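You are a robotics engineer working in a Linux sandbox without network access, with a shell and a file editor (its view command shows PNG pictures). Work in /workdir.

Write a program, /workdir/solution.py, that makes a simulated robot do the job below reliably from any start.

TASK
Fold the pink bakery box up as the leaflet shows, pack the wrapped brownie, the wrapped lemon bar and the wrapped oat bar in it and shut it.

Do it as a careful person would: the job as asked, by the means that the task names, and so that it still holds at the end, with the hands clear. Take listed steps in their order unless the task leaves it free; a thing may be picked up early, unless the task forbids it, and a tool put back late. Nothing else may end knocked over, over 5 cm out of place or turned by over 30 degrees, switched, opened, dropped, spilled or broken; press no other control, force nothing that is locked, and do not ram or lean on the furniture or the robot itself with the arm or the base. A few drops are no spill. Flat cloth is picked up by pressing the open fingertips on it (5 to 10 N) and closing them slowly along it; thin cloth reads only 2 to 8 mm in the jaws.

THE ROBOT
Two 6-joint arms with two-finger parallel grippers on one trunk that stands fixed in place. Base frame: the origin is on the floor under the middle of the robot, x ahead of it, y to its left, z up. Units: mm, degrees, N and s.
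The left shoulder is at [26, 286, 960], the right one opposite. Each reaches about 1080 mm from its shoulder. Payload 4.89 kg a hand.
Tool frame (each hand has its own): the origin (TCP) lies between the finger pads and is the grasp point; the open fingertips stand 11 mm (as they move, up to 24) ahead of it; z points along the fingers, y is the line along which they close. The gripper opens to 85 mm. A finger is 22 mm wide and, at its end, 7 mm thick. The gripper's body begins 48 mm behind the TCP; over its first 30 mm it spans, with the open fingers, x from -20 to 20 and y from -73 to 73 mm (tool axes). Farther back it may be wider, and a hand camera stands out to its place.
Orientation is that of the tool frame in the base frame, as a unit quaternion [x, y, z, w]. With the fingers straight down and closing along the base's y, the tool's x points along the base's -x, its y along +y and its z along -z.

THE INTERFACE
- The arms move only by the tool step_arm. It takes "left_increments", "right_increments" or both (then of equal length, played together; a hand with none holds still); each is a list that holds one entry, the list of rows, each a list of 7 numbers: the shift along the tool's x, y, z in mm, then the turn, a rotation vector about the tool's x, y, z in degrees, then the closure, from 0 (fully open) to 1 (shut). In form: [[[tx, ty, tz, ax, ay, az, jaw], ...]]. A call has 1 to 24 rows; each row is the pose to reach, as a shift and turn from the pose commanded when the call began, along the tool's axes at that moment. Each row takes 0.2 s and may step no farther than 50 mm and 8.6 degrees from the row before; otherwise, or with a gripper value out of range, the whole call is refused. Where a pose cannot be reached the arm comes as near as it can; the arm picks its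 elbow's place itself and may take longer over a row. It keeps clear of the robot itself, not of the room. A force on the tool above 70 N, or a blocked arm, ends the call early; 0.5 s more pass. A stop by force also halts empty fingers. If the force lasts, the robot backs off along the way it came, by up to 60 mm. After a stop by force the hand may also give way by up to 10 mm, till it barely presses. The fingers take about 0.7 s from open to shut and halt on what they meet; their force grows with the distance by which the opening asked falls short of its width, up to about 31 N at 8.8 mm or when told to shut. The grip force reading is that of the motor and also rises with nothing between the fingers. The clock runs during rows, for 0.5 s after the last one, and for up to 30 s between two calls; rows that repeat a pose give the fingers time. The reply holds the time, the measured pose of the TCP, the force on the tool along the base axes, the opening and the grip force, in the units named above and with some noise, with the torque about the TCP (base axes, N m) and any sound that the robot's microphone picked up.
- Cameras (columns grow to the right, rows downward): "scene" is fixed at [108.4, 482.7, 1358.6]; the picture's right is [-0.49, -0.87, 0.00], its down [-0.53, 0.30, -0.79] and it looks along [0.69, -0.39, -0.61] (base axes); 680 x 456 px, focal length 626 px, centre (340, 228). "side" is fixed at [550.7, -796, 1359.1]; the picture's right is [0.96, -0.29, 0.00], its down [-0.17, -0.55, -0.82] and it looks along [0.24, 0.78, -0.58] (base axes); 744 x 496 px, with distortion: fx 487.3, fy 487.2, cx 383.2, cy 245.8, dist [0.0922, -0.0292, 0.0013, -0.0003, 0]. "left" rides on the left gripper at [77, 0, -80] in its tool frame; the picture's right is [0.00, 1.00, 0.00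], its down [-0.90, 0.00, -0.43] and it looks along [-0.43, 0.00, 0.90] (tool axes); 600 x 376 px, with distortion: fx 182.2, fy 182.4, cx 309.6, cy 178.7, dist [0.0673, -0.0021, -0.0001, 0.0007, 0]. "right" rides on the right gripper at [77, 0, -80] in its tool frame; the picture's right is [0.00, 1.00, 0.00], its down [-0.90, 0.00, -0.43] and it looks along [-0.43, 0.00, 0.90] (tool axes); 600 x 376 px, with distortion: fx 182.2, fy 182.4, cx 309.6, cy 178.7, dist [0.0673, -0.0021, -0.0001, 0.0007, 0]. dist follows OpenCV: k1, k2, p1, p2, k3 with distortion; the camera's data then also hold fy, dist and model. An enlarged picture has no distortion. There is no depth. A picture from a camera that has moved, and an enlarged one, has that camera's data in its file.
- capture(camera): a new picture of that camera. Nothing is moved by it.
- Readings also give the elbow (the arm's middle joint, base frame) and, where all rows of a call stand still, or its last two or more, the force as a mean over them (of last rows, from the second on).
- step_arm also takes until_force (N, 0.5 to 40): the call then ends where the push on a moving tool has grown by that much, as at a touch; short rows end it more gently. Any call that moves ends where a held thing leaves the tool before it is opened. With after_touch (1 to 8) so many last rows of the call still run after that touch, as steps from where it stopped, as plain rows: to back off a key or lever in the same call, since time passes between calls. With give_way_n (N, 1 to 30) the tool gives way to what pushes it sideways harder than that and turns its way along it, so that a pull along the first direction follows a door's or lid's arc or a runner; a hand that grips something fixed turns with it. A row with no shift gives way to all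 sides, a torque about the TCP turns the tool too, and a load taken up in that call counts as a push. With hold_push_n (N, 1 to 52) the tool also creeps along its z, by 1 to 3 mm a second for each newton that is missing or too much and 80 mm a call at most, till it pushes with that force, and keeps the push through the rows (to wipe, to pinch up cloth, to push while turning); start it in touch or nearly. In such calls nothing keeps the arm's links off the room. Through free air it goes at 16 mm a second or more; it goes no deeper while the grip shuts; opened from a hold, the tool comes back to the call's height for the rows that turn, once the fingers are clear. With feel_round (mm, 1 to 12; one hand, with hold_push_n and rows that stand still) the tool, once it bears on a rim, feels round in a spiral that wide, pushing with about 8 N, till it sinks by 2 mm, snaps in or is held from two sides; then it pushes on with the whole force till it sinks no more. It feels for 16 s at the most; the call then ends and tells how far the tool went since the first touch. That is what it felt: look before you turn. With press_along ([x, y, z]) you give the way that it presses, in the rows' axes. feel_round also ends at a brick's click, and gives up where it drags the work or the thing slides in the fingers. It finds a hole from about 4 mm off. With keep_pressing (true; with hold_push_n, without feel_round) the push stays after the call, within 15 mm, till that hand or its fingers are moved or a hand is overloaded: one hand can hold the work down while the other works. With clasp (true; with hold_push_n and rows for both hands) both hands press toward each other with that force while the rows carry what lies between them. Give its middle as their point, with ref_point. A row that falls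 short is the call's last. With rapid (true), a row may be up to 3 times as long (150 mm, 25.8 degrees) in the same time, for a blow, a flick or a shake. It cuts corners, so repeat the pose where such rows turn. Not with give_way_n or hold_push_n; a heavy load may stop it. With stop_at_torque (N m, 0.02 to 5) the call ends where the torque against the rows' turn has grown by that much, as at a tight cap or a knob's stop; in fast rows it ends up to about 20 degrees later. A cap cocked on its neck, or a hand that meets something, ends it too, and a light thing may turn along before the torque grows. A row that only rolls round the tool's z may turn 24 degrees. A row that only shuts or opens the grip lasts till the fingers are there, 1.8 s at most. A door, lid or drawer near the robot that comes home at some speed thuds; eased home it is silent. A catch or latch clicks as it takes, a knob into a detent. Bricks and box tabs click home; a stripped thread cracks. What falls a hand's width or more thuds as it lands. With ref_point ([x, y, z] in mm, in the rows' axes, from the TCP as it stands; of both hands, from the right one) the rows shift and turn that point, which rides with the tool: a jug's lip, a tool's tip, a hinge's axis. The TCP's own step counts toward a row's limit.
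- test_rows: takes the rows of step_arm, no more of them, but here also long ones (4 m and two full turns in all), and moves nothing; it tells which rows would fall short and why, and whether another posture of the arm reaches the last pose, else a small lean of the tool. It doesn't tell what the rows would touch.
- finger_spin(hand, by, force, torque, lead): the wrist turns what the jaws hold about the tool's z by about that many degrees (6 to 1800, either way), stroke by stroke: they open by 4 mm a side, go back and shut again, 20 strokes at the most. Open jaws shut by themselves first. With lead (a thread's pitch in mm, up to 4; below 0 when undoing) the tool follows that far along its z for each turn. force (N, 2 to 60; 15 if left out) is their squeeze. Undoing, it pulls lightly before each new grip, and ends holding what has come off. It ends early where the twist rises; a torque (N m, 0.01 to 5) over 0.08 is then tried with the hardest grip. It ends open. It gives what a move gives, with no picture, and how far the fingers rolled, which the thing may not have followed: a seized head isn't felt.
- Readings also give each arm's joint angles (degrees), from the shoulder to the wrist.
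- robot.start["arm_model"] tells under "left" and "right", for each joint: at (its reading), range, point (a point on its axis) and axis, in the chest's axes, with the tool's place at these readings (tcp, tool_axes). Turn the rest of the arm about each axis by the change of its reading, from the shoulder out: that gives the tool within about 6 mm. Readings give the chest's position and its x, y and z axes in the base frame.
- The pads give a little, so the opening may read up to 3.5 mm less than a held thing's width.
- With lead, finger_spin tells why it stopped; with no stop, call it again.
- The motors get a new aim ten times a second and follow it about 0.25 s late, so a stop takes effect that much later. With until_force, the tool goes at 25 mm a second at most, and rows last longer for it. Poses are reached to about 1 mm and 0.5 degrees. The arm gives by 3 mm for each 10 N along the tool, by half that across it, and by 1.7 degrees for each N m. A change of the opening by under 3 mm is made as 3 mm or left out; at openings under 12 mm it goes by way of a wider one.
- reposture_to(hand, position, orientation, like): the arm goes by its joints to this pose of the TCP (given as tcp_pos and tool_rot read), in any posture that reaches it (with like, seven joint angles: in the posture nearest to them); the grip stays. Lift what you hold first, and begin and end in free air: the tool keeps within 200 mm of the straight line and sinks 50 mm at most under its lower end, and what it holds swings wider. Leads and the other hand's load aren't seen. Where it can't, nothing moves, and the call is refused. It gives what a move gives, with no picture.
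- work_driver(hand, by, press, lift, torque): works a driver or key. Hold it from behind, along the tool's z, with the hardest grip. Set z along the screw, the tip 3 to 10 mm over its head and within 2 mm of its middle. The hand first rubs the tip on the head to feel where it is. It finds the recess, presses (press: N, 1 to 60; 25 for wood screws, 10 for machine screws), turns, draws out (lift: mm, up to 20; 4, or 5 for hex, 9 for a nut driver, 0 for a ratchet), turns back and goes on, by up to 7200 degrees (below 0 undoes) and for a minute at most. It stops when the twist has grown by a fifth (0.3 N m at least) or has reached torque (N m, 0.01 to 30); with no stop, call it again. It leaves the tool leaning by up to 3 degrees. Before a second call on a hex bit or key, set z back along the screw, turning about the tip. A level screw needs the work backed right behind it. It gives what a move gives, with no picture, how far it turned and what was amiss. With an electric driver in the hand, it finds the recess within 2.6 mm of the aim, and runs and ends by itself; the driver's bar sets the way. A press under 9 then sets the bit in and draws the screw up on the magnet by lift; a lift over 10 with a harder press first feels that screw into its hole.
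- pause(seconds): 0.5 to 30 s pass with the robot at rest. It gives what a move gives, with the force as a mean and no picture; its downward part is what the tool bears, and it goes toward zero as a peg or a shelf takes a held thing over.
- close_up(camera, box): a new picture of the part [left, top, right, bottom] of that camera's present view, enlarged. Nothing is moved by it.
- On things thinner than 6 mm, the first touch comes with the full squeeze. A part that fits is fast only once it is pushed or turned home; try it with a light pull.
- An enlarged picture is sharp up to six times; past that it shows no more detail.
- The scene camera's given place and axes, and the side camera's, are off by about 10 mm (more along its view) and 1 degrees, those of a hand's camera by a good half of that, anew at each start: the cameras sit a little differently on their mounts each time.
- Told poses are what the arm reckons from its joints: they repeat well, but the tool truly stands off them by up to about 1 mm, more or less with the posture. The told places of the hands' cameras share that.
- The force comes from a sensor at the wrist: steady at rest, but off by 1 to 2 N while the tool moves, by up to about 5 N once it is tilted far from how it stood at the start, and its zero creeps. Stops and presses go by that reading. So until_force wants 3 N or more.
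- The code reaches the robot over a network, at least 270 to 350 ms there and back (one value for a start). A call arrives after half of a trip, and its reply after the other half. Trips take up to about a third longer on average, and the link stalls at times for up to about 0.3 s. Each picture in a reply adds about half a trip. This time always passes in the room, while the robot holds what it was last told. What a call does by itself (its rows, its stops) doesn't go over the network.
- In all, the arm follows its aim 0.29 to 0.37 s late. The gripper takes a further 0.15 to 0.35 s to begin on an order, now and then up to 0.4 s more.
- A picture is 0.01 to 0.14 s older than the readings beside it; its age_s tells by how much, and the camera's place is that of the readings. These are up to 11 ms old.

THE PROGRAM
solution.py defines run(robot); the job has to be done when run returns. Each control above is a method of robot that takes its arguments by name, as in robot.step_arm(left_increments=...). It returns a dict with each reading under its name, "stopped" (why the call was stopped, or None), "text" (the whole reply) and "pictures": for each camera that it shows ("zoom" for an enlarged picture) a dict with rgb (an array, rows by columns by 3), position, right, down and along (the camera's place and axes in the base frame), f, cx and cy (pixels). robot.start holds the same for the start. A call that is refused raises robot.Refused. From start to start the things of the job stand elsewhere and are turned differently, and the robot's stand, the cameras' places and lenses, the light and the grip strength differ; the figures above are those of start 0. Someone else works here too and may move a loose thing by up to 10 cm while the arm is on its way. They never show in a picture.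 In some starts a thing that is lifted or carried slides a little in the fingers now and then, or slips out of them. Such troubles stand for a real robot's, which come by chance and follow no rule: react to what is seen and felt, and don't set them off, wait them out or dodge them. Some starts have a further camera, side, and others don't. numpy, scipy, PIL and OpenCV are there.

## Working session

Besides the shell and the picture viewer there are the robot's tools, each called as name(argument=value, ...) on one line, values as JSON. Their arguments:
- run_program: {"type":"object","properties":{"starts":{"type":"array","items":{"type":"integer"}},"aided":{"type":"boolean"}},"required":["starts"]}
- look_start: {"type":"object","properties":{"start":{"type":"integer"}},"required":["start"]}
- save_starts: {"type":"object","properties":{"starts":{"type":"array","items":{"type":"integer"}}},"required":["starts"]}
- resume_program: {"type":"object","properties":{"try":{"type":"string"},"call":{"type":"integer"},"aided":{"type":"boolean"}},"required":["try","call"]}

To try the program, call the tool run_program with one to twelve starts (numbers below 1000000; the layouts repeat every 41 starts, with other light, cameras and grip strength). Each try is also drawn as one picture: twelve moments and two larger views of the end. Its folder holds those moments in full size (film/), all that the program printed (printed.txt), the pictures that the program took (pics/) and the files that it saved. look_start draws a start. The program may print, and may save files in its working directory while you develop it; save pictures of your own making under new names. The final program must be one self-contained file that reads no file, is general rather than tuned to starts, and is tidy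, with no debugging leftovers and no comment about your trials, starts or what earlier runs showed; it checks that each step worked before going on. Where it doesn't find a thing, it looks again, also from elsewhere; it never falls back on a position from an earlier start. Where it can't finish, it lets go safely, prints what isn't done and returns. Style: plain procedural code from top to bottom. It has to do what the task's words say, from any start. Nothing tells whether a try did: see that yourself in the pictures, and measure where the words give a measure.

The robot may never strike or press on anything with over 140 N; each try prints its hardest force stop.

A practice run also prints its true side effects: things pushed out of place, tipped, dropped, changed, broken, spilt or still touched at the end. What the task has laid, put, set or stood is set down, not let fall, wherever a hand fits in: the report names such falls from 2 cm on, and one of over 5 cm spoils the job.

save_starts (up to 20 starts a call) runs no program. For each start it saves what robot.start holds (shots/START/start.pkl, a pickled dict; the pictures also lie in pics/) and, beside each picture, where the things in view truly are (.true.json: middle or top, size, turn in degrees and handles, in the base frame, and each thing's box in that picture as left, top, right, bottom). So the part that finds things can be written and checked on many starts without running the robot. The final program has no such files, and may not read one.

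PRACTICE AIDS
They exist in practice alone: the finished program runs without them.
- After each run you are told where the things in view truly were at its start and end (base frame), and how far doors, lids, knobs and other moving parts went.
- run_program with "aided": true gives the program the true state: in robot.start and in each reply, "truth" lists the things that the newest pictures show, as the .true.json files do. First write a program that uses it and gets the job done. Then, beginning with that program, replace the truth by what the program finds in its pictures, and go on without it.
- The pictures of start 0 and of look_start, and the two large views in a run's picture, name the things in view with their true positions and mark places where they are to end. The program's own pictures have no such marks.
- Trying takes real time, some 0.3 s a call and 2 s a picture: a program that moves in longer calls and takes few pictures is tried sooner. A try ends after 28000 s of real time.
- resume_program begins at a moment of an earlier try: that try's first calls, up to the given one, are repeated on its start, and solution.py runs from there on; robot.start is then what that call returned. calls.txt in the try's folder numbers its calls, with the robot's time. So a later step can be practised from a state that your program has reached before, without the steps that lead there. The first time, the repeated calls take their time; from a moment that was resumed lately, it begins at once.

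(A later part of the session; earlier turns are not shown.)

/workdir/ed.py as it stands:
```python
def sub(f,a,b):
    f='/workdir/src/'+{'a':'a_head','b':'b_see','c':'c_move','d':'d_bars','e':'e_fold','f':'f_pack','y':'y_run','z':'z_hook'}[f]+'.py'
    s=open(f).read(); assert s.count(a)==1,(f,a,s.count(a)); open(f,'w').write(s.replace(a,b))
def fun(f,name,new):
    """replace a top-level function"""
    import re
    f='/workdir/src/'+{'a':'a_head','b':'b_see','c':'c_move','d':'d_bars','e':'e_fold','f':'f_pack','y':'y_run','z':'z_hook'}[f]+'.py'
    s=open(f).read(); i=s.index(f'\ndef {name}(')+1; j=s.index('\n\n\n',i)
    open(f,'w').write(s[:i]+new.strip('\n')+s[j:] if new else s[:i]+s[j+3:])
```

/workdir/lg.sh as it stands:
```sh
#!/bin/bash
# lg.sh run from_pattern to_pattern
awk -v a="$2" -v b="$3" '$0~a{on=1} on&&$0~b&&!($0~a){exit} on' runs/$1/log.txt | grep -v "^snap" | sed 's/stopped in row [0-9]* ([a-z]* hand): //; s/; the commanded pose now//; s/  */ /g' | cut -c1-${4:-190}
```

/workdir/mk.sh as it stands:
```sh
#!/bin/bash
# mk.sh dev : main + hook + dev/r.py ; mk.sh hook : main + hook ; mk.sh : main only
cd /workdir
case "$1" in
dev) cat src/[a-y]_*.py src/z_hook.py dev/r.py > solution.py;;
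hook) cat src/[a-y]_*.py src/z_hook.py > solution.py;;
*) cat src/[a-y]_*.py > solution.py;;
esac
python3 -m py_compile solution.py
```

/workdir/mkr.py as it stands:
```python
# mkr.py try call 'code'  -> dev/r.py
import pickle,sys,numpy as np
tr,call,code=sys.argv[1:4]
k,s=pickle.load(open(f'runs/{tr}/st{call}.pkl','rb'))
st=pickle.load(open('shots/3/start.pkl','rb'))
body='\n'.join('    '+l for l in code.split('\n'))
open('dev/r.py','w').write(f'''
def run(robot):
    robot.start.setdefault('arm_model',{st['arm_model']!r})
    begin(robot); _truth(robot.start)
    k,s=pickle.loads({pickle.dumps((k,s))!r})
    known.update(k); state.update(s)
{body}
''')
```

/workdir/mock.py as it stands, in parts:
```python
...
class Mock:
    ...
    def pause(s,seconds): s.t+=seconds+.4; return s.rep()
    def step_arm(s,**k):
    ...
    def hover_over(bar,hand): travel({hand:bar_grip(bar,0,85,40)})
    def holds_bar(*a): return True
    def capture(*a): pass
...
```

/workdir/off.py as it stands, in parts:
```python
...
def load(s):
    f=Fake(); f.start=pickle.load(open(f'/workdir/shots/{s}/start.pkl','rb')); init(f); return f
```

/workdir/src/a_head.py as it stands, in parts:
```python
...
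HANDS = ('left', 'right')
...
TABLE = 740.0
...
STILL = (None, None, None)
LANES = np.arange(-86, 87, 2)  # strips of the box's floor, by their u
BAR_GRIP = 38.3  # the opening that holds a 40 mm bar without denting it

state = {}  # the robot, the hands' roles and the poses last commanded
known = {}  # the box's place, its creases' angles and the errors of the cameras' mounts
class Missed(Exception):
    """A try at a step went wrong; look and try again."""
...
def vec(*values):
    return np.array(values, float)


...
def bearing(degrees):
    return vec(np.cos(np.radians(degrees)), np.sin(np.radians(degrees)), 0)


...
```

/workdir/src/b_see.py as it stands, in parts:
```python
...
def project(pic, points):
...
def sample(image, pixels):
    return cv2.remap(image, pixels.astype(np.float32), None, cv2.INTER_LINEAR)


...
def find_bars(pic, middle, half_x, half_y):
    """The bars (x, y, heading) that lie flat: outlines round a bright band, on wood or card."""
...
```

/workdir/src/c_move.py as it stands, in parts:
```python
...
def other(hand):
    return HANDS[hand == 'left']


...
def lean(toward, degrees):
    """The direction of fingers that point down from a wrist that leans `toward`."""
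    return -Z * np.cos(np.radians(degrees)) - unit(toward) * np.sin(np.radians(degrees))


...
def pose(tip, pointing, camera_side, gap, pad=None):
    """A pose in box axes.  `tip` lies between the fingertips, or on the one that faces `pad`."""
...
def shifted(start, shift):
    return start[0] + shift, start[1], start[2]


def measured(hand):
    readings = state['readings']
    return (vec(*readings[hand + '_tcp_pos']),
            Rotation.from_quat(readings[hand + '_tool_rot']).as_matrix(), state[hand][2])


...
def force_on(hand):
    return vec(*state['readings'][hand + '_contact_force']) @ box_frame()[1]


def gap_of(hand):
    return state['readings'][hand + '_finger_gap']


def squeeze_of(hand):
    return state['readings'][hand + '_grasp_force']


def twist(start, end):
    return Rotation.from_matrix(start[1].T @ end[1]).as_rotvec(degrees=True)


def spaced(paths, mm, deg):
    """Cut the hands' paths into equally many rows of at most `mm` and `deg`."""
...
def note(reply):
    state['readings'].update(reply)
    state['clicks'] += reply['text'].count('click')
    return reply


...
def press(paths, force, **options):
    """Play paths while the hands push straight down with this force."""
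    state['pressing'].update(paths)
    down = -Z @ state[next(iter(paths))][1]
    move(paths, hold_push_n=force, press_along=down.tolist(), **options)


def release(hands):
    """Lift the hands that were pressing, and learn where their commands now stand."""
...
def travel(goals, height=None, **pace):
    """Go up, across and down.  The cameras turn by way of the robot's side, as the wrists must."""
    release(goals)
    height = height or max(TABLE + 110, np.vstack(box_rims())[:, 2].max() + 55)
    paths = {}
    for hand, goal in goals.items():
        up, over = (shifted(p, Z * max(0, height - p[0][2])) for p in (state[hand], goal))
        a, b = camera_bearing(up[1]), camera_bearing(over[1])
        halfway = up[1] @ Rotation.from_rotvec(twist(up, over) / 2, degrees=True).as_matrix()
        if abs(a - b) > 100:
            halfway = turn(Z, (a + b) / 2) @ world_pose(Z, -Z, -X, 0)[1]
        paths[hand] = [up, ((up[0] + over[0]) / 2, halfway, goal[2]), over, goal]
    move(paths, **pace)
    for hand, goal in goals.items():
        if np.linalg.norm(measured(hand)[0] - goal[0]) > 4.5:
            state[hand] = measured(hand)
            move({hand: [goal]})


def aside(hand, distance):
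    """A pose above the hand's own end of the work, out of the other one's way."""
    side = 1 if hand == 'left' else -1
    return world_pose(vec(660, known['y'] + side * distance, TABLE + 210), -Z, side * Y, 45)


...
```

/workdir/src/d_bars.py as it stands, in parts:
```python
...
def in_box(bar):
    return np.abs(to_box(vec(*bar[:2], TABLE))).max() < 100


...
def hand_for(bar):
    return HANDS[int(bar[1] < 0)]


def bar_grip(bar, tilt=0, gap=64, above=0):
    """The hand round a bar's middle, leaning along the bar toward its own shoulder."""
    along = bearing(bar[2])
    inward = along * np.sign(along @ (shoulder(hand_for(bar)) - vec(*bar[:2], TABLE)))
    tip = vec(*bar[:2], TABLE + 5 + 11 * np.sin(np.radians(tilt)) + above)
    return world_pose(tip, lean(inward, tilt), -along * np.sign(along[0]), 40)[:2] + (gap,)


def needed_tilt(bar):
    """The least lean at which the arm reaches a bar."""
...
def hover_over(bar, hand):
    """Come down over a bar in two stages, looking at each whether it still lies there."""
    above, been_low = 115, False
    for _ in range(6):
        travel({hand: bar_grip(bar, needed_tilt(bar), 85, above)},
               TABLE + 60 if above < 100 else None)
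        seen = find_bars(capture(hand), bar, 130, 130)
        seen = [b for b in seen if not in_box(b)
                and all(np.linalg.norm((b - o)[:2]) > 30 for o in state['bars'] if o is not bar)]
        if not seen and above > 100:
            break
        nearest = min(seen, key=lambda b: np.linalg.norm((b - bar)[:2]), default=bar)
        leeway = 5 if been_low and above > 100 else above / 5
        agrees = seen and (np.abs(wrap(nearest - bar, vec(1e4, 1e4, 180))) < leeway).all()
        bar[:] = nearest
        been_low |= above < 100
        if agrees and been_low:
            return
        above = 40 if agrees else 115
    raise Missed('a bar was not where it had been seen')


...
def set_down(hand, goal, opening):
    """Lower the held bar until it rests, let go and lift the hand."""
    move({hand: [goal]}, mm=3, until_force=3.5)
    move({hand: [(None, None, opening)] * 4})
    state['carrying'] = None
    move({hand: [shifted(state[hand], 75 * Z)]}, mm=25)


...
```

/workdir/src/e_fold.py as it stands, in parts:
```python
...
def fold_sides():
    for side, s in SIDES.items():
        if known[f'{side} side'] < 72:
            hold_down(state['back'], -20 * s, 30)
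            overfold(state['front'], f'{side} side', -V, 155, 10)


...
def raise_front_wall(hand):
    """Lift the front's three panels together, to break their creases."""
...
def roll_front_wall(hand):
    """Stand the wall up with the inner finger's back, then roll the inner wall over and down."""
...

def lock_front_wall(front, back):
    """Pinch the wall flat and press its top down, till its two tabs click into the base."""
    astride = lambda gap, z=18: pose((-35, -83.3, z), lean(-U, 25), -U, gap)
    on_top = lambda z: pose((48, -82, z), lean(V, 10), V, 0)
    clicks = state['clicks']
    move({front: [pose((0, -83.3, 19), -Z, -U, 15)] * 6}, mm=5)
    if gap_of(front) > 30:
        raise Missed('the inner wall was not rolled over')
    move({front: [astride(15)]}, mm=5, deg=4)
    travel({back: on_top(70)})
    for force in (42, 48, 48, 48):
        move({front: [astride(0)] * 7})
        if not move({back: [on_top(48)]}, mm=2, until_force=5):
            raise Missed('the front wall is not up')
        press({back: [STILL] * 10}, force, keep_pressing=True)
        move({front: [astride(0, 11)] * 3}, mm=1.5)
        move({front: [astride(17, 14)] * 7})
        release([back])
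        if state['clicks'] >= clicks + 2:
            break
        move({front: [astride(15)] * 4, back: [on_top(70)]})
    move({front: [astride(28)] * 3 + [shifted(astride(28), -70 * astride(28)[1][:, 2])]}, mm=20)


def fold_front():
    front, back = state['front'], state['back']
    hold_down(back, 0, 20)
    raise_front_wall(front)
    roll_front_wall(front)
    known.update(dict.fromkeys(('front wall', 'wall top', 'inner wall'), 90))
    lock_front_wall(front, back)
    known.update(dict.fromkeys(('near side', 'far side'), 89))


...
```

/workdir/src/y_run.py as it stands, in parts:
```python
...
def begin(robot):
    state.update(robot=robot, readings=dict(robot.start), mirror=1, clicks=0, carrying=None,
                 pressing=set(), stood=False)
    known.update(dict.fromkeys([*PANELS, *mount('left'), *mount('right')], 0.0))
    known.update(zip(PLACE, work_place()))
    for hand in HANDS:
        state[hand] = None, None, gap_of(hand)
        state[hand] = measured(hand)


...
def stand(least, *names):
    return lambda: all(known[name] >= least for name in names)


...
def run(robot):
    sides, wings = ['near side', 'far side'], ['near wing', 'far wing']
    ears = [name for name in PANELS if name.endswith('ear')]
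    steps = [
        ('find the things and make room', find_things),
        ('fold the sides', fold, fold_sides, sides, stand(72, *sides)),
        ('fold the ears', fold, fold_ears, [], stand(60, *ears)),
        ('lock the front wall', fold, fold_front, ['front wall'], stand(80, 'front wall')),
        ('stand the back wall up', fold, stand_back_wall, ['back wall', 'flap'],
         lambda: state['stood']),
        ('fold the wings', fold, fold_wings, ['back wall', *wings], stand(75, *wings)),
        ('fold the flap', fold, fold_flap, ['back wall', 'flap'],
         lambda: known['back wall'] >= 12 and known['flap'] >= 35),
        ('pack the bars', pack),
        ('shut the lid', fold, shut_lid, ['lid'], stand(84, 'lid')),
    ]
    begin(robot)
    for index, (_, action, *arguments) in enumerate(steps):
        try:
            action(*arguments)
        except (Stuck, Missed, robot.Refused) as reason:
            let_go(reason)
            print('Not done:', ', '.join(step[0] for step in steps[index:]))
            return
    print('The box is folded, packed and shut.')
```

```bash
cd /workdir && cat > /tmp/e1.py <<'EOF'
from ed import *
sub('a',"BAR_GRIP = 38.3  # the opening that holds a 40 mm bar without denting it\n","")
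fun('c','move','''
def follow_commands():
    """A stop resets both arms' commands; where the force does not explain an offset, adopt it."""
    for hand in set(HANDS) - state['pressing']:
        place = measured(hand)[0]
        if np.linalg.norm(place - state[hand][0]) > 2.2 + 0.5 * np.linalg.norm(force_on(hand)):
            state[hand] = place, *state[hand][1:]


def move(paths, mm=40, deg=8, **options):
    """Play the hands' paths together.  True if a touch that was asked for ended them."""
    while all(paths.values()):
        rows = spaced(paths, mm, deg)
        call = {hand: poses[:24] for hand, poses in rows.items()}
        increments = {
            hand + '_increments': [[[*((p[0] - state[hand][0]) @ state[hand][1]).tolist(),
                                     *twist(state[hand], p).tolist(),
                                     float(np.clip(1 - p[2] / 85, 0, 1))] for p in poses]]
            for hand, poses in call.items()}
        reply = note(state['robot'].step_arm(**increments, **options))
        for hand, poses in call.items():
            state[hand] = poses[-1]
            if reply['stopped'] or 'hold_push_n' in options:
                state[hand] = measured(hand)
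        if 'out of reach' in reply['text'] or 'approached' in reply['text']:
            raise Missed('a pose is out of reach')
        follow_commands()
        if not reply['stopped']:
            paths = {hand: poses[24:] for hand, poses in rows.items()}
        elif 'as was asked' in reply['text']:
            return True
        elif 'left the tool' in reply['text']:
            # Fingers that leave the card, or set a bar down, also count as having lost a load.
            left = [sum(np.linalg.norm(call[h][i][0] - state[h][0])
                        + np.linalg.norm(twist(state[h], call[h][i])) for h in call)
                    for i in range(min(map(len, call.values())))]
            paths = {hand: poses[np.argmin(left):] for hand, poses in rows.items()}
        else:
            raise Missed(f"a move was stopped ({reply['stopped']})")
    return False
''')
sub('c','''    for hand, goal in goals.items():
        if np.linalg.norm(measured(hand)[0] - goal[0]) > 4.5:
            state[hand] = measured(hand)
            move({hand: [goal]})
''','''    if any(np.linalg.norm(state[hand][0] - goal[0]) > 1 for hand, goal in goals.items()):
        move({hand: [goal] for hand, goal in goals.items()})
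''')
# bars
sub('d','''    """Come down over a bar in two stages, looking at each whether it still lies there."""''',
 '''    """Come down over a bar in two stages, looking at each whether it still lies there."""''')
sub('d',"        seen = find_bars(capture(hand), bar, 130, 130)\n        seen = [b for b in seen if not in_box(b)\n",
        "        pic = capture(hand)\n        seen = [b for b in find_bars(pic, bar, 130, 130) if not in_box(b)\n")
sub('d',"        if agrees and been_low:\n            return\n","        if agrees and been_low:\n            return pic\n")
fun('d','pick_up','''
def is_brownie(pic, bar):
    """Are the bar's ends much darker than the white band round its middle?"""
    along, across = np.meshgrid(np.arange(-40, 41, 2), np.arange(-12, 13, 2))
    top = (vec(*bar[:2], TABLE + 18) + along[..., None] * bearing(bar[2])
           + across[..., None] * bearing(bar[2] + 90))
    red = sample(pic['smooth'], project(pic, top))[..., 0]
    return np.median(red[abs(along) > 22]) < 0.65 * np.median(red[abs(along) < 9])


def grip_lightly(hand, widest, wanted):
    """Close a little farther each time, till the squeeze will do: a hard grip dents a bar."""
    for opening in np.arange(widest, 34, -0.45):
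        move({hand: [(None, None, opening + 4.5)] * 3})
        move({hand: [(None, None, opening)] * 4})
        squeezes = [squeeze_of(hand)]
        while len(squeezes) < 5 and abs(np.mean(squeezes) - wanted) < 1 / len(squeezes) ** 0.5:
            pause(0.5)
            squeezes.append(squeeze_of(hand))
        if np.mean(squeezes) > wanted:
            return


def pick_up(bar):
    """Grip a bar no harder than it needs.  Gives the hand and its pose at the grip."""
    hand = hand_for(bar)
    travel({other(hand): aside(other(hand), 330)})
    for _ in range(3):
        widest, wanted = (37.3, 1.15) if is_brownie(hover_over(bar, hand), bar) else (39.3, 0.9)
        at = lambda gap, above=0: bar_grip(bar, needed_tilt(bar), gap, above)
        move({hand: [at(66, 40), at(66, 22)]}, mm=12)
        if move({hand: [at(66, 2)]}, mm=3, until_force=3.5):
            raise Missed('a finger came down on something')
        move({hand: [at(48)] * 3})
        grip_lightly(hand, widest, wanted + 0.3 * np.clip(state['slips'] - 1, 0, 3))
        state['carrying'], grip = hand, at(state[hand][2])
        move({hand: [shifted(grip, 42 * Z)] * 2}, mm=7)
        if holds_bar(hand):
            return hand, grip
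        state['slips'] += 1
        set_down(hand, grip, 60)
    raise Missed('a bar was not picked up')
''')
sub('d',"""        state['carrying'] = None
        raise Missed('a bar slipped out of the fingers')
""","""        state['carrying'], state['slips'] = None, state['slips'] + 1
        raise Missed('a bar slipped out of the fingers')
    state['slips'] = 0
""")
sub('y',"""clicks=0, carrying=None,
                 pressing=set(), stood=False)""","""clicks=0, slips=0,
                 carrying=None, pressing=set(), stood=False, locked=False)""")
sub('y',"""fold_front, ['front wall'], stand(80, 'front wall')),""","""fold_front, ['front wall'],
         lambda: state['locked'] and known['front wall'] >= 80),""")
sub('e',"f'{side} side', -V, 155, 10)","f'{side} side', -V, 154, 10)")
fun('e','lock_front_wall','''
def flatten_front_wall(hand):
    """Pinch the rolled wall flat; draw the inner wall up while its tabs catch on the floor."""
    at = lambda z, gap: pose((0, -83.3, z), -Z, -U, gap)
    for _ in range(7):
        move({hand: [at(19, 0)] * 6}, mm=5)
        if gap_of(hand) < 10.8:
            return
        move({hand: [at(29, 0)] * 3}, mm=2)
        move({hand: [at(29, gap_of(hand) + 4)] * 3 + [at(19, gap_of(hand) + 4)]}, mm=3)
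    raise Missed('the inner wall did not come flat')


def lock_front_wall(front, back):
    """Keep the wall pinched and press its top down, till its two tabs click into the base."""
    astride = lambda gap, z=18: pose((-35, -83.3, z), lean(-U, 25), -U, gap)
    on_top = lambda z: pose((48, -82, z), lean(V, 10), V, 0)
    clicks = state['clicks']
    move({front: [(None, None, 15)] * 4 + [astride(15)]}, mm=5, deg=4)
    travel({back: on_top(70)})
    for force in (42, 48, 48, 48):
        move({front: [astride(0)] * 7})
        if not move({back: [on_top(48)]}, mm=2, until_force=5):
            raise Missed('the front wall is not up')
        press({back: [STILL] * 10}, force, keep_pressing=True)
        move({front: [astride(0, 11)] * 3}, mm=1.5)
        move({front: [astride(17, 14)] * 7})
        release([back])
        state['locked'] = state['clicks'] >= clicks + 2
        if state['locked']:
            break
        move({front: [astride(15)] * 4, back: [on_top(70)]})
    move({front: [astride(28)] * 3 + [shifted(astride(28), -70 * astride(28)[1][:, 2])]}, mm=20)
''')
sub('e','''    raise_front_wall(front)
    roll_front_wall(front)
    known.update(dict.fromkeys(('front wall', 'wall top', 'inner wall'), 90))
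''','''    if known['front wall'] < 75:
        raise_front_wall(front)
        roll_front_wall(front)
    else:
        travel({front: pose((0, -78, 70), -Z, -U, 45)})
        move({front: [pose((0, -78, 19), -Z, -U, 45)]}, mm=5)
    flatten_front_wall(front)
    known.update(dict.fromkeys(('front wall', 'wall top', 'inner wall'), 90))
''')
EOF
PYTHONPATH=/workdir python3 /tmp/e1.py && cat mock.py | head -50; python3 mkr.py 038_start12 124 "state.update(slips=0,locked=False)
fold_front(); look(['front wall']); log(state['locked'])" && ./mk.sh dev; sed -n 120,126p runs/038_start12/calls.txt
```

```text
import glob,pickle,sys,numpy as np
src=''.join(open(f).read() for f in sorted(glob.glob('src/[a-y]_*.py')))
exec(src)
class Mock:
    class Refused(Exception): pass
    def __init__(s):
        s.start=pickle.load(open('shots/14/start.pkl','rb')); s.t=0; s.n=0
        s.p={h:(vec(*s.start[h+'_tcp_pos']),Rotation.from_quat(s.start[h+'_tool_rot']).as_matrix(),85.) for h in HANDS}
    def rep(s,stop=None):
        r={'time':s.t,'stopped':stop,'text':stop or ''}
        for h in HANDS:
            r[h+'_tcp_pos']=s.p[h][0]; r[h+'_tool_rot']=Rotation.from_matrix(s.p[h][1]).as_quat(); r[h+'_finger_gap']=max(3,s.p[h][2]); r[h+"_contact_force"]=FORCE; r[h+"_grasp_force"]=3
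        return r
    def pause(s,seconds): s.t+=seconds+.4; return s.rep()
    def step_arm(s,**k):
        s.n+=1
        for h in HANDS:
            if h+'_increments' in k:
                rows=np.array(k[h+'_increments'][0]); assert len(rows)<=24
                d=np.diff(np.vstack([np.zeros(7),rows]),axis=0); assert np.linalg.norm(d[:,:3],axis=1).max()<=50
                R=Rotation.from_rotvec(np.vstack([np.zeros(3),rows[:,3:6]]),degrees=True)
                assert np.degrees((R[:-1].inv()*R[1:]).magnitude()).max()<=8.6
                p,T,g=s.p[h]; r=rows[len(rows)*2//3] if 'until_force' in k and TOUCH[0] else rows[-1]
                s.p[h]=(p+T@r[:3],T@Rotation.from_rotvec(r[3:6],degrees=True).as_matrix(),85*(1-r[6])); n=len(rows)
        s.t+=n*.2+.9
        return s.rep('touch as was asked' if 'until_force' in k and TOUCH[0] else None)
TOUCH=[True]; FORCE=[0,0,0]
def pry(*a,**k): pass
def look(*a): pass
for m in (1,-1):
    rb=Mock(); begin(rb); state['mirror']=m; state['back'],state['front']=HANDS[::m]; known.update(zip(PLACE,work_place()))
    def hover_over(bar,hand): travel({hand:bar_grip(bar,0,85,40)})
    def holds_bar(*a): return True
    def capture(*a): pass
    def search_crease(*a): pass
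    state['bars']=[vec(700,450,20),vec(700,-450,50),vec(800,-400,100)]
    for f in (fold_sides,fold_ears,fold_front,stand_back_wall,fold_wings,fold_flap,lambda:pack_bar(33),spread_bars,lambda:nudge_box(-50*U),shut_lid):
        t,n=rb.t,rb.n; TOUCH[0]=f.__name__ not in('<lambda>','spread_bars')
        f(); travel({state['front']: view(state['front'],50, 0, 250), state['back']: aside(state['back'], 470)})
        print(f.__name__,round(rb.t-t),rb.n-n,end='; ')
    print()
120 365.2 s step_arm
121 366.8 s step_arm
122 371.8 s step_arm
123 372.2 s capture
124 376.4 s step_arm
125 380.6 s step_arm
126 382.1 s step_arm
```

```bash
cd /workdir && cat > /tmp/e2.py <<'EOF'
from ed import *
sub('e','''            return
        move({hand: [at(29, 0)] * 3}, mm=2)
''','''            return
        if gap_of(hand) > 30:
            break
        move({hand: [at(29, 0)] * 3}, mm=2)
''')
EOF
PYTHONPATH=/workdir python3 /tmp/e2.py && sed -i 's/def hover_over(bar,hand): travel({hand:bar_grip(bar,0,85,40)})/def hover_over(bar,hand): travel({hand:bar_grip(bar,0,85,40)})\n    def is_brownie(*a): return False/' mock.py && python3 mock.py; ./mk.sh dev
```

```text
fold_sides 78 21; fold_ears 119 33; fold_front 116 44; stand_back_wall 59 19; fold_wings 65 16; fold_flap 51 17; <lambda> 43 16; spread_bars 15 4; <lambda> 14 5; shut_lid 66 19; 
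fold_sides 79 21; fold_ears 119 33; fold_front 116 44; stand_back_wall 59 19; fold_wings 65 16; fold_flap 51 17; <lambda> 40 15; spread_bars 15 4; <lambda> 14 5; shut_lid 66 19; 
```

resume_program(try="038_start12", call=123, aided=true)

```text
start 12: the program ran to its end; ended at 549 s after 61 calls; force stops 0; side effects: none; picture: runs/042_start12/film.png
truly, at the start (base frame, mm): pink bakery box middle [778.0, -126.0, 741.0], turned 17.0 degrees; wrapped brownie middle [710.0, -490.0, 749.0], turned -121.0 degrees; pink bakery box inside top [778.0, -125.0, 743.0], turned 17.0 degrees; wrapped lemon bar middle [963.0, -353.0, 749.0], turned -37.0 degrees; wrapped oat bar middle [694.0, 325.0, 749.0], turned -61.0 degrees; pink bakery box left lid wing middle [609.0, 57.0, 741.0], turned to 0.0 degrees (shut 90.0, open 0.0); pink bakery box lid flap middle [682.0, 184.0, 741.0], turned to 0.0 degrees (shut 90.0, open 0.0); pink bakery box lid middle [713.0, 85.0, 741.0], turned to 0.0 degrees (shut 90.0, open 0.0); pink bakery box left back ear middle [632.0, -54.0, 741.0], turned to 0.0 degrees (shut 90.0, open 0.0); pink bakery box left front ear middle [699.0, -269.0, 741.0], turned to -0.0 degrees (shut 90.0, open 0.0); pink bakery box back wall middle [745.0, -18.0, 741.0], turned to -0.0 degrees (shut 90.0, open 0.0); pink bakery box right lid wing middle [815.0, 120.0, 741.0], turned to 0.0 degrees (shut 90.0, open 0.0); pink bakery box inner wall middle [830.0, -291.0, 741.0], turned to -0.0 degrees (shut 90.0, open 0.0); pink bakery box wall top middle [821.0, -263.0, 741.0], turned to -0.0 degrees (shut 90.0, open 0.0); pink bakery box front wall middle [812.0, -234.0, 741.0], turned to -0.0 degrees (shut 90.0, open 0.0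)
truly, at the end (base frame, mm): pink bakery box middle [714.0, -113.0, 742.0], turned 0.0 degrees; wrapped brownie middle [710.0, -490.0, 749.0], turned -121.0 degrees; pink bakery box inside top [714.0, -111.0, 743.0], turned 0.0 degrees; wrapped lemon bar middle [963.0, -353.0, 749.0], turned -37.0 degrees; wrapped oat bar middle [695.0, 349.0, 749.0], turned -60.0 degrees; pink bakery box right back ear middle [776.0, -26.0, 768.0], turned to 83.5 degrees (shut 90.0, open 0.0); pink bakery box wall top middle [714.0, -196.0, 794.0], turned to 95.0 degrees (shut 90.0, open 0.0); pink bakery box left back ear middle [651.0, -27.0, 768.0], turned to 84.9 degrees (shut 90.0, open 0.0); pink bakery box right side middle [805.0, -112.0, 768.0], turned to 90.1 degrees (shut 90.0, open 0.0); pink bakery box left side middle [622.0, -113.0, 768.0], turned to 89.8 degrees (shut 90.0, open 0.0); pink bakery box back wall middle [713.0, 1.0, 742.0], turned to 0.0 degrees (shut 90.0, open 0.0); pink bakery box inner wall middle [714.0, -193.0, 768.0], turned to 85.3 degrees (shut 90.0, open 0.0); pink bakery box front wall middle [714.0, -200.0, 768.0], turned to 89.5 degrees (shut 90.0, open 0.0); pink bakery box right front ear middle [777.0, -196.0, 768.0], turned to 89.6 degrees (shut 90.0, open 0.0); pink bakery box lid flap middle [712.0, 212.0, 742.0], turned to 0.0 degrees (shut 90.0, open 0.0); pink bakery box left front ear middle [652.0, -196.0, 768.0], turned to 89.6 degrees (shut 90.0, open 0.0)
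truly, parts that move: pink bakery box left lid wing turns from 90 (shut) to 0 (open) degrees: 0 at the start, 0 to 0.1 on the way, 0.1 at the end; pink bakery box lid flap turns from 90 (shut) to 0 (open) degrees: 0 at the start, 0 to 0 on the way, 0 at the end; pink bakery box lid turns from 90 (shut) to 0 (open) degrees: 0 at the start, 0 to 0.1 on the way, 0 at the end; pink bakery box left back ear turns from 90 (shut) to 0 (open) degrees: 0 at the start, -27.7 to 145.6 on the way, 84.9 at the end; pink bakery box left front ear turns from 90 (shut) to 0 (open) degrees: -0 at the start, -27.7 to 146 on the way, 89.6 at the end; pink bakery box back wall turns from 90 (shut) to 0 (open) degrees: -0 at the start, -0.7 to -0 on the way, 0 at the end; pink bakery box right lid wing turns from 90 (shut) to 0 (open) degrees: 0 at the start, 0 to 0 on the way, 0 at the end; pink bakery box inner wall turns from 90 (shut) to 0 (open) degrees: -0 at the start, -0.5 to 99.8 on the way, 85.3 at the end
```

```bash
cd /workdir; ls runs | tail -1; ./lg.sh 042_start12 "=== fold_front" "=== stand_back" 200 | grep -v "raise_front\|pry\|pin\]"
```

```text
042_start12
=== fold_front at call 1 t=372
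[18 431s roll_front_wall] R[0.5,-79.2,24.8] e=[1,4,8] F=[-2.1,8.0,18.1] g=19.6/18.7 RS=90 LS=90 RFE=90 LFE=90 FW=89 WT=97 IW=63
[19 433s flatten_front_wall] R[0.6,-79.2,25.1] e=[1,4,6] F=[-0.6,6.2,13.2] g=19.6/19.0 
[20 436s flatten_front_wall] R[0.4,-79.4,25.1] e=[0,3,-4] F=[5.1,7.3,-8.1] g=19.2/18.5 IW=64
[21 439s flatten_front_wall] R[-0.0,-80.7,21.4] e=[0,2,2] F=[-0.9,4.0,6.5] g=24.5/2.7 IW=63
[22 442s flatten_front_wall] R[0.0,-79.1,21.4] e=[0,4,2] F=[-0.3,7.8,5.3] g=20.4/22.0 WT=94 IW=67
[23 445s flatten_front_wall] R[-0.4,-82.5,23.1] e=[0,1,-6] F=[4.1,-0.1,-11.1] g=14.5/21.1 WT=74 IW=97
[24 449s flatten_front_wall] R[-0.1,-82.7,18.5] F=[-0.4,-0.5,0.5] g=18.4/0.1 WT=79 IW=100
[25 451s flatten_front_wall] R[0.5,-84.2,18.6] F=[-1.6,-3.1,-0.1] g=9.5/21.8 heard: click, click 
[26 455s lock_front_wall] R[-35.4,-83.0,17.8] F=[0.5,-0.3,0.9] g=14.5/0.1 WT=81 IW=98
[30 465s lock_front_wall] R[-34.8,-82.8,17.0] F=[0.4,-0.8,1.3] g=9.5/21.8 
[31 468s lock_front_wall] L[47.8,-81.7,57.8] e=[0,0,10] F=[-0.1,0.2,1.2] g=0.0/12.0 touch 
[32 471s lock_front_wall] L[48.4,-82.8,55.8] F=[-10.2,7.5,41.2] g=0.0/11.9 WT=92 IW=88
[33 473s lock_front_wall] R[-34.1,-83.6,16.8] e=[1,0,6] F=[0.8,-4.9,13.8] g=9.5/21.6 WT=95 IW=86
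[34 477s lock_front_wall] R[-34.2,-83.0,12.5] F=[-0.3,-0.6,0.9] g=17.7/0.0 
[36 481s lock_front_wall] R[-34.5,-83.6,16.7] F=[0.2,-0.5,0.6] g=14.5/0.1 L[47.7,-82.1,69.2] F=[-0.6,0.5,-0.1] g=0.0/15.1 
[37 484s lock_front_wall] R[-34.6,-83.5,16.9] F=[0.5,-0.5,0.4] g=9.5/22.0 
[38 487s lock_front_wall] L[47.5,-82.1,55.9] e=[0,0,8] F=[-0.6,0.4,0.9] g=0.0/12.1 touch 
[39 490s lock_front_wall] L[48.1,-82.4,55.4] F=[-12.5,8.9,47.3] g=0.0/11.6 
[40 493s lock_front_wall] R[-34.0,-83.8,16.9] e=[1,0,6] F=[0.5,-4.9,13.0] g=9.5/22.1 
[41 496s lock_front_wall] R[-34.9,-83.5,13.2] F=[-0.1,-0.3,0.7] g=17.7/0.0 
[43 500s lock_front_wall] R[-34.8,-84.2,17.2] F=[-0.2,-0.3,0.2] g=14.5/0.0 L[47.8,-82.3,70.3] F=[-0.1,0.4,-1.1] g=0.0/14.8 
[44 503s lock_front_wall] R[-34.9,-84.2,17.4] F=[0.1,-0.6,0.2] g=9.5/22.2 
[45 506s lock_front_wall] L[47.6,-82.1,56.0] e=[0,0,8] F=[-0.2,0.6,1.0] g=0.0/11.9 touch 
[46 510s lock_front_wall] L[47.8,-82.7,54.8] F=[-14.1,9.2,47.6] g=0.0/12.7 
[47 512s lock_front_wall] R[-34.2,-84.5,17.4] e=[1,-1,6] F=[1.3,-2.3,11.2] g=9.5/21.8 
[48 515s lock_front_wall] R[-35.1,-84.3,12.9] F=[-0.0,-0.1,0.6] g=16.3/0.0 
[50 520s lock_front_wall] R[-34.4,-83.7,17.3] F=[-0.1,-0.7,0.1] g=16.3/0.1 L[48.7,-82.4,70.2] F=[0.1,0.8,0.1] g=0.0/15.8 
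[51 523s lock_front_wall] R[-35.3,-84.0,17.7] F=[0.2,-0.2,0.7] g=9.5/21.5 
[52 526s lock_front_wall] L[49.0,-82.6,55.9] e=[1,-1,8] F=[0.1,0.5,0.3] g=0.0/12.0 touch 
[53 529s lock_front_wall] L[49.0,-82.7,55.2] F=[-11.3,7.3,46.9] g=0.0/11.8 
[54 532s lock_front_wall] R[-35.1,-84.1,17.5] e=[0,-1,6] F=[-0.3,-2.5,10.7] g=9.5/21.8 
[55 535s lock_front_wall] R[-35.7,-84.2,13.4] F=[-0.2,-0.3,1.2] g=16.3/0.0 
[57 539s lock_front_wall] R[-35.5,-84.3,17.6] F=[-0.3,-0.6,0.0] g=16.3/0.2 L[48.4,-82.6,69.8] F=[0.1,-0.2,-1.1] g=0.0/15.5 
[58 542s lock_front_wall] R[-65.0,-83.6,81.1] F=[-0.2,-0.5,0.1] g=28.4/0.1 
fit#[2] q=0.91 [716.6, -112.6, 90.8] err=[2.6, 0.4, 0.8] 
fit#[2] q=0.96 [716.5, -111.7, 90.7] err=[2.5, 1.3, 0.7] {'front wall': 88} 
False
```

```bash
cd /workdir && cat > /tmp/e3.py <<'EOF'
from ed import *
sub('e',"    clicks = state['clicks']\n","")
sub('e',"""        state['locked'] = state['clicks'] >= clicks + 2
        if state['locked']:
""","""        if state['clicks'] >= 2:
""")
sub('y',", stood=False, locked=False)",", stood=False)")
sub('y',"state['locked'] and","state['clicks'] >= 2 and")
EOF
PYTHONPATH=/workdir python3 /tmp/e3.py && python3 mock.py && ./mk.sh hook
```

```text
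fold_sides 78 21; fold_ears 119 33; fold_front 116 44; stand_back_wall 59 19; fold_wings 65 16; fold_flap 51 17; <lambda> 43 16; spread_bars 15 4; <lambda> 14 5; shut_lid 66 19; 
fold_sides 79 21; fold_ears 119 33; fold_front 116 44; stand_back_wall 59 19; fold_wings 65 16; fold_flap 51 17; <lambda> 40 15; spread_bars 15 4; <lambda> 14 5; shut_lid 66 19; 
```

run_program(starts=[3,4,6,7,8,14,23,24,29,35], aided=true)

```text
start 3: the program ran to its end; ended at 1042 s after 381 calls; force stops 0; side effects: none; picture: runs/043_start3/film.png
truly, at the start (base frame, mm): pink bakery box middle [743.0, -79.0, 741.0], turned 12.0 degrees; wrapped brownie middle [747.0, -396.0, 749.0], turned -3.0 degrees; pink bakery box inside top [743.0, -78.0, 743.0], turned 12.0 degrees; wrapped lemon bar middle [904.0, -330.0, 749.0], turned -84.0 degrees; wrapped oat bar middle [813.0, 405.0, 749.0], turned -46.0 degrees; pink bakery box left lid wing middle [591.0, 118.0, 741.0], turned to 0.0 degrees (shut 90.0, open 0.0); pink bakery box left back ear middle [605.0, 6.0, 741.0], turned to 0.0 degrees (shut 90.0, open 0.0); pink bakery box lid middle [697.0, 137.0, 741.0], turned to 0.0 degrees (shut 90.0, open 0.0); pink bakery box lid flap middle [676.0, 238.0, 741.0], turned to 0.0 degrees (shut 90.0, open 0.0); pink bakery box back wall middle [720.0, 32.0, 741.0], turned to -0.0 degrees (shut 90.0, open 0.0); pink bakery box inner wall middle [779.0, -248.0, 741.0], turned to -0.0 degrees (shut 90.0, open 0.0); pink bakery box left front ear middle [651.0, -214.0, 741.0], turned to -0.0 degrees (shut 90.0, open 0.0); pink bakery box wall top middle [773.0, -219.0, 741.0], turned to -0.0 degrees (shut 90.0, open 0.0); pink bakery box right lid wing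 middle [802.0, 163.0, 741.0], turned to 0.0 degrees (shut 90.0, open 0.0); pink bakery box left side middle [628.0, -104.0, 741.0], turned to 0.0 degrees (shut 90.0, open 0.0); pink bakery box front wall middle [767.0, -190.0, 741.0], turned to -0.0 degrees (shut 90.0, open 0.0)
truly, at the end (base frame, mm): pink bakery box middle [714.0, -110.0, 741.0], turned -1.0 degrees; wrapped brownie middle [660.0, -110.0, 752.0], turned 90.0 degrees; pink bakery box inside top [714.0, -108.0, 743.0], turned -1.0 degrees; wrapped lemon bar middle [773.0, -110.0, 752.0], turned 89.0 degrees; wrapped oat bar middle [717.0, -110.0, 752.0], turned -91.0 degrees; pink bakery box lid middle [714.0, -104.0, 792.0], turned to 92.2 degrees (shut 90.0, open 0.0); pink bakery box back wall middle [716.0, -23.0, 768.0], turned to 89.2 degrees (shut 90.0, open 0.0); pink bakery box right back ear middle [779.0, -28.0, 768.0], turned to 89.6 degrees (shut 90.0, open 0.0); pink bakery box right lid wing middle [799.0, -109.0, 772.0], turned to 95.9 degrees (shut 90.0, open 0.0); pink bakery box wall top middle [712.0, -193.0, 795.0], turned to 90.2 degrees (shut 90.0, open 0.0); pink bakery box right side middle [806.0, -112.0, 768.0], turned to 89.4 degrees (shut 90.0, open 0.0); pink bakery box left back ear middle [654.0, -25.0, 768.0], turned to 89.6 degrees (shut 90.0, open 0.0); pink bakery box left lid wing middle [628.0, -105.0, 772.0], turned to 92.9 degrees (shut 90.0, open 0.0); pink bakery box left side middle [622.0, -108.0, 768.0], turned to 89.6 degrees (shut 90.0, open 0.0); pink bakery box lid flap middle [712.0, -186.0, 768.0], turned to 87.8 degrees (shut 90.0, open 0.0); pink bakery box inner wall middle [712.0, -190.0, 768.0], turned to 89.0 degrees (shut 90.0, open 0.0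)
truly, parts that move: pink bakery box left lid wing turns from 90 (shut) to 0 (open) degrees: 0 at the start, 0 to 156.1 on the way, 92.9 at the end; pink bakery box left back ear turns from 90 (shut) to 0 (open) degrees: 0 at the start, -27.9 to 145.5 on the way, 89.6 at the end; pink bakery box lid turns from 90 (shut) to 0 (open) degrees: 0 at the start, -0.8 to 92.2 on the way, 92.2 at the end; pink bakery box lid flap turns from 90 (shut) to 0 (open) degrees: 0 at the start, 0 to 103.8 on the way, 87.8 at the end; pink bakery box back wall turns from 90 (shut) to 0 (open) degrees: -0 at the start, -0.9 to 90.5 on the way, 89.2 at the end; pink bakery box inner wall turns from 90 (shut) to 0 (open) degrees: -0 at the start, -0.8 to 121.2 on the way, 89 at the end; pink bakery box left front ear turns from 90 (shut) to 0 (open) degrees: -0 at the start, -27.9 to 145.4 on the way, 89.6 at the end; pink bakery box wall top turns from 90 (shut) to 0 (open) degrees: -0 at the start, -0 to 95.1 on the way, 90.2 at the end
The box is folded, packed and shut.

start 4: the program ran to its end; ended at 1094 s after 400 calls; force stops 0; side effects: none; picture: runs/043_start4/film.png
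truly, at the start (base frame, mm): pink bakery box middle [789.0, -56.0, 741.0], turned -9.0 degrees; wrapped brownie middle [665.0, -305.0, 749.0], turned 13.0 degrees; pink bakery box inside top [789.0, -54.0, 743.0], turned -9.0 degrees; wrapped lemon bar middle [805.0, -415.0, 749.0], turned -99.0 degrees; wrapped oat bar middle [856.0, 369.0, 749.0], turned -151.0 degrees; pink bakery box left front ear middle [654.0, -148.0, 741.0], turned to -0.0 degrees (shut 90.0, open 0.0); pink bakery box inner wall middle [761.0, -226.0, 741.0], turned to -0.0 degrees (shut 90.0, open 0.0); pink bakery box left lid wing middle [719.0, 183.0, 741.0], turned to 0.0 degrees (shut 90.0, open 0.0); pink bakery box wall top middle [766.0, -197.0, 741.0], turned to -0.0 degrees (shut 90.0, open 0.0); pink bakery box left back ear middle [691.0, 74.0, 741.0], turned to 0.0 degrees (shut 90.0, open 0.0); pink bakery box front wall middle [771.0, -168.0, 741.0], turned to -0.0 degrees (shut 90.0, open 0.0); pink bakery box left side middle [672.0, -37.0, 741.0], turned to 0.0 degrees (shut 90.0, open 0.0); pink bakery box lid middle [825.0, 163.0, 741.0], turned to 0.0 degrees (shut 90.0, open 0.0); pink bakery box back wall middle [807.0, 56.0, 741.0], turned to -0.0 degrees (shut 90.0, open 0.0)
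truly, at the end (base frame, mm): pink bakery box middle [708.0, -105.0, 741.0], turned -2.0 degrees; wrapped brownie middle [654.0, -101.0, 752.0], turned 89.0 degrees; pink bakery box inside top [708.0, -104.0, 743.0], turned -2.0 degrees; wrapped lemon bar middle [766.0, -104.0, 752.0], turned -93.0 degrees; wrapped oat bar middle [710.0, -108.0, 752.0], turned 88.0 degrees; pink bakery box lid middle [708.0, -98.0, 791.0], turned to 94.5 degrees (shut 90.0, open 0.0); pink bakery box back wall middle [711.0, -18.0, 768.0], turned to 87.8 degrees (shut 90.0, open 0.0); pink bakery box right back ear middle [773.0, -24.0, 768.0], turned to 89.5 degrees (shut 90.0, open 0.0); pink bakery box right lid wing middle [794.0, -104.0, 771.0], turned to 94.5 degrees (shut 90.0, open 0.0); pink bakery box wall top middle [705.0, -189.0, 794.0], turned to 93.6 degrees (shut 90.0, open 0.0); pink bakery box left back ear middle [648.0, -20.0, 768.0], turned to 89.5 degrees (shut 90.0, open 0.0); pink bakery box right side middle [800.0, -108.0, 768.0], turned to 89.7 degrees (shut 90.0, open 0.0); pink bakery box left lid wing middle [623.0, -98.0, 771.0], turned to 94.6 degrees (shut 90.0, open 0.0); pink bakery box left side middle [616.0, -103.0, 768.0], turned to 89.7 degrees (shut 90.0, open 0.0); pink bakery box lid flap middle [706.0, -181.0, 766.0], turned to 85.2 degrees (shut 90.0, open 0.0); pink bakery box inner wall middle [706.0, -185.0, 768.0], turned to 85.6 degrees (shut 90.0, open 0.0)
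truly, parts that move: pink bakery box left front ear turns from 90 (shut) to 0 (open) degrees: -0 at the start, -22.7 to 145.8 on the way, 89.6 at the end; pink bakery box inner wall turns from 90 (shut) to 0 (open) degrees: -0 at the start, -0 to 109.8 on the way, 85.6 at the end; pink bakery box left lid wing turns from 90 (shut) to 0 (open) degrees: 0 at the start, 0 to 159.3 on the way, 94.6 at the end; pink bakery box wall top turns from 90 (shut) to 0 (open) degrees: -0 at the start, -0 to 95.1 on the way, 93.6 at the end; pink bakery box left back ear turns from 90 (shut) to 0 (open) degrees: 0 at the start, -22.6 to 147.5 on the way, 89.5 at the end; pink bakery box front wall turns from 90 (shut) to 0 (open) degrees: -0 at the start, -0.1 to 90.8 on the way, 89.5 at the end; pink bakery box left side turns from 90 (shut) to 0 (open) degrees: 0 at the start, 0 to 144.3 on the way, 89.7 at the end; pink bakery box lid turns from 90 (shut) to 0 (open) degrees: 0 at the start, -1 to 94.5 on the way, 94.5 at the end
the flap was not between the fingers.
The box is folded, packed and shut.

start 6: the program ran to its end; ended at 1001 s after 376 calls; force stops 0; side effects: none; picture: runs/043_start6/film.png
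truly, at the start (base frame, mm): pink bakery box middle [693.0, -51.0, 741.0], turned 17.0 degrees; wrapped brownie middle [650.0, -351.0, 749.0], turned 96.0 degrees; pink bakery box inside top [693.0, -49.0, 743.0], turned 17.0 degrees; wrapped lemon bar middle [859.0, -368.0, 749.0], turned -178.0 degrees; wrapped oat bar middle [823.0, 374.0, 749.0], turned 159.0 degrees; pink bakery box left front ear middle [613.0, -193.0, 741.0], turned to -0.0 degrees (shut 90.0, open 0.0); pink bakery box left lid wing middle [525.0, 133.0, 741.0], turned to 0.0 degrees (shut 90.0, open 0.0); pink bakery box left back ear middle [548.0, 23.0, 741.0], turned to 0.0 degrees (shut 90.0, open 0.0); pink bakery box lid middle [629.0, 161.0, 741.0], turned to -0.0 degrees (shut 90.0, open 0.0); pink bakery box back wall middle [660.0, 58.0, 741.0], turned to -0.0 degrees (shut 90.0, open 0.0); pink bakery box lid flap middle [600.0, 260.0, 741.0], turned to 0.0 degrees (shut 90.0, open 0.0); pink bakery box left side middle [580.0, -85.0, 741.0], turned to 0.0 degrees (shut 90.0, open 0.0); pink bakery box inner wall middle [743.0, -216.0, 741.0], turned to -0.0 degrees (shut 90.0, open 0.0); pink bakery box wall top middle [734.0, -188.0, 741.0], turned to -0.0 degrees (shut 90.0, open 0.0); pink bakery box right lid wing middle [731.0, 195.0, 741.0], turned to 0.0 degrees (shut 90.0, open 0.0); pink bakery box front wall middle [726.0, -159.0, 741.0], turned to -0.0 degrees (shut 90.0, open 0.0)
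truly, at the end (base frame, mm): pink bakery box middle [710.0, -103.0, 741.0], turned 0.0 degrees; wrapped brownie middle [766.0, -102.0, 752.0], turned -91.0 degrees; pink bakery box inside top [710.0, -101.0, 743.0], turned 0.0 degrees; wrapped lemon bar middle [652.0, -103.0, 752.0], turned -90.0 degrees; wrapped oat bar middle [709.0, -104.0, 752.0], turned 90.0 degrees; pink bakery box lid middle [710.0, -96.0, 792.0], turned to 93.8 degrees (shut 90.0, open 0.0); pink bakery box back wall middle [710.0, -15.0, 768.0], turned to 87.7 degrees (shut 90.0, open 0.0); pink bakery box right back ear middle [772.0, -20.0, 768.0], turned to 89.5 degrees (shut 90.0, open 0.0); pink bakery box right lid wing middle [795.0, -99.0, 772.0], turned to 95.9 degrees (shut 90.0, open 0.0); pink bakery box wall top middle [709.0, -187.0, 794.0], turned to 93.0 degrees (shut 90.0, open 0.0); pink bakery box right side middle [801.0, -103.0, 768.0], turned to 89.7 degrees (shut 90.0, open 0.0); pink bakery box left back ear middle [648.0, -19.0, 768.0], turned to 89.5 degrees (shut 90.0, open 0.0); pink bakery box left lid wing middle [624.0, -99.0, 772.0], turned to 94.4 degrees (shut 90.0, open 0.0); pink bakery box left side middle [618.0, -103.0, 768.0], turned to 89.7 degrees (shut 90.0, open 0.0); pink bakery box lid flap middle [709.0, -178.0, 768.0], turned to 86.0 degrees (shut 90.0, open 0.0); pink bakery box inner wall middle [709.0, -183.0, 768.0], turned to 86.2 degrees (shut 90.0, open 0.0)
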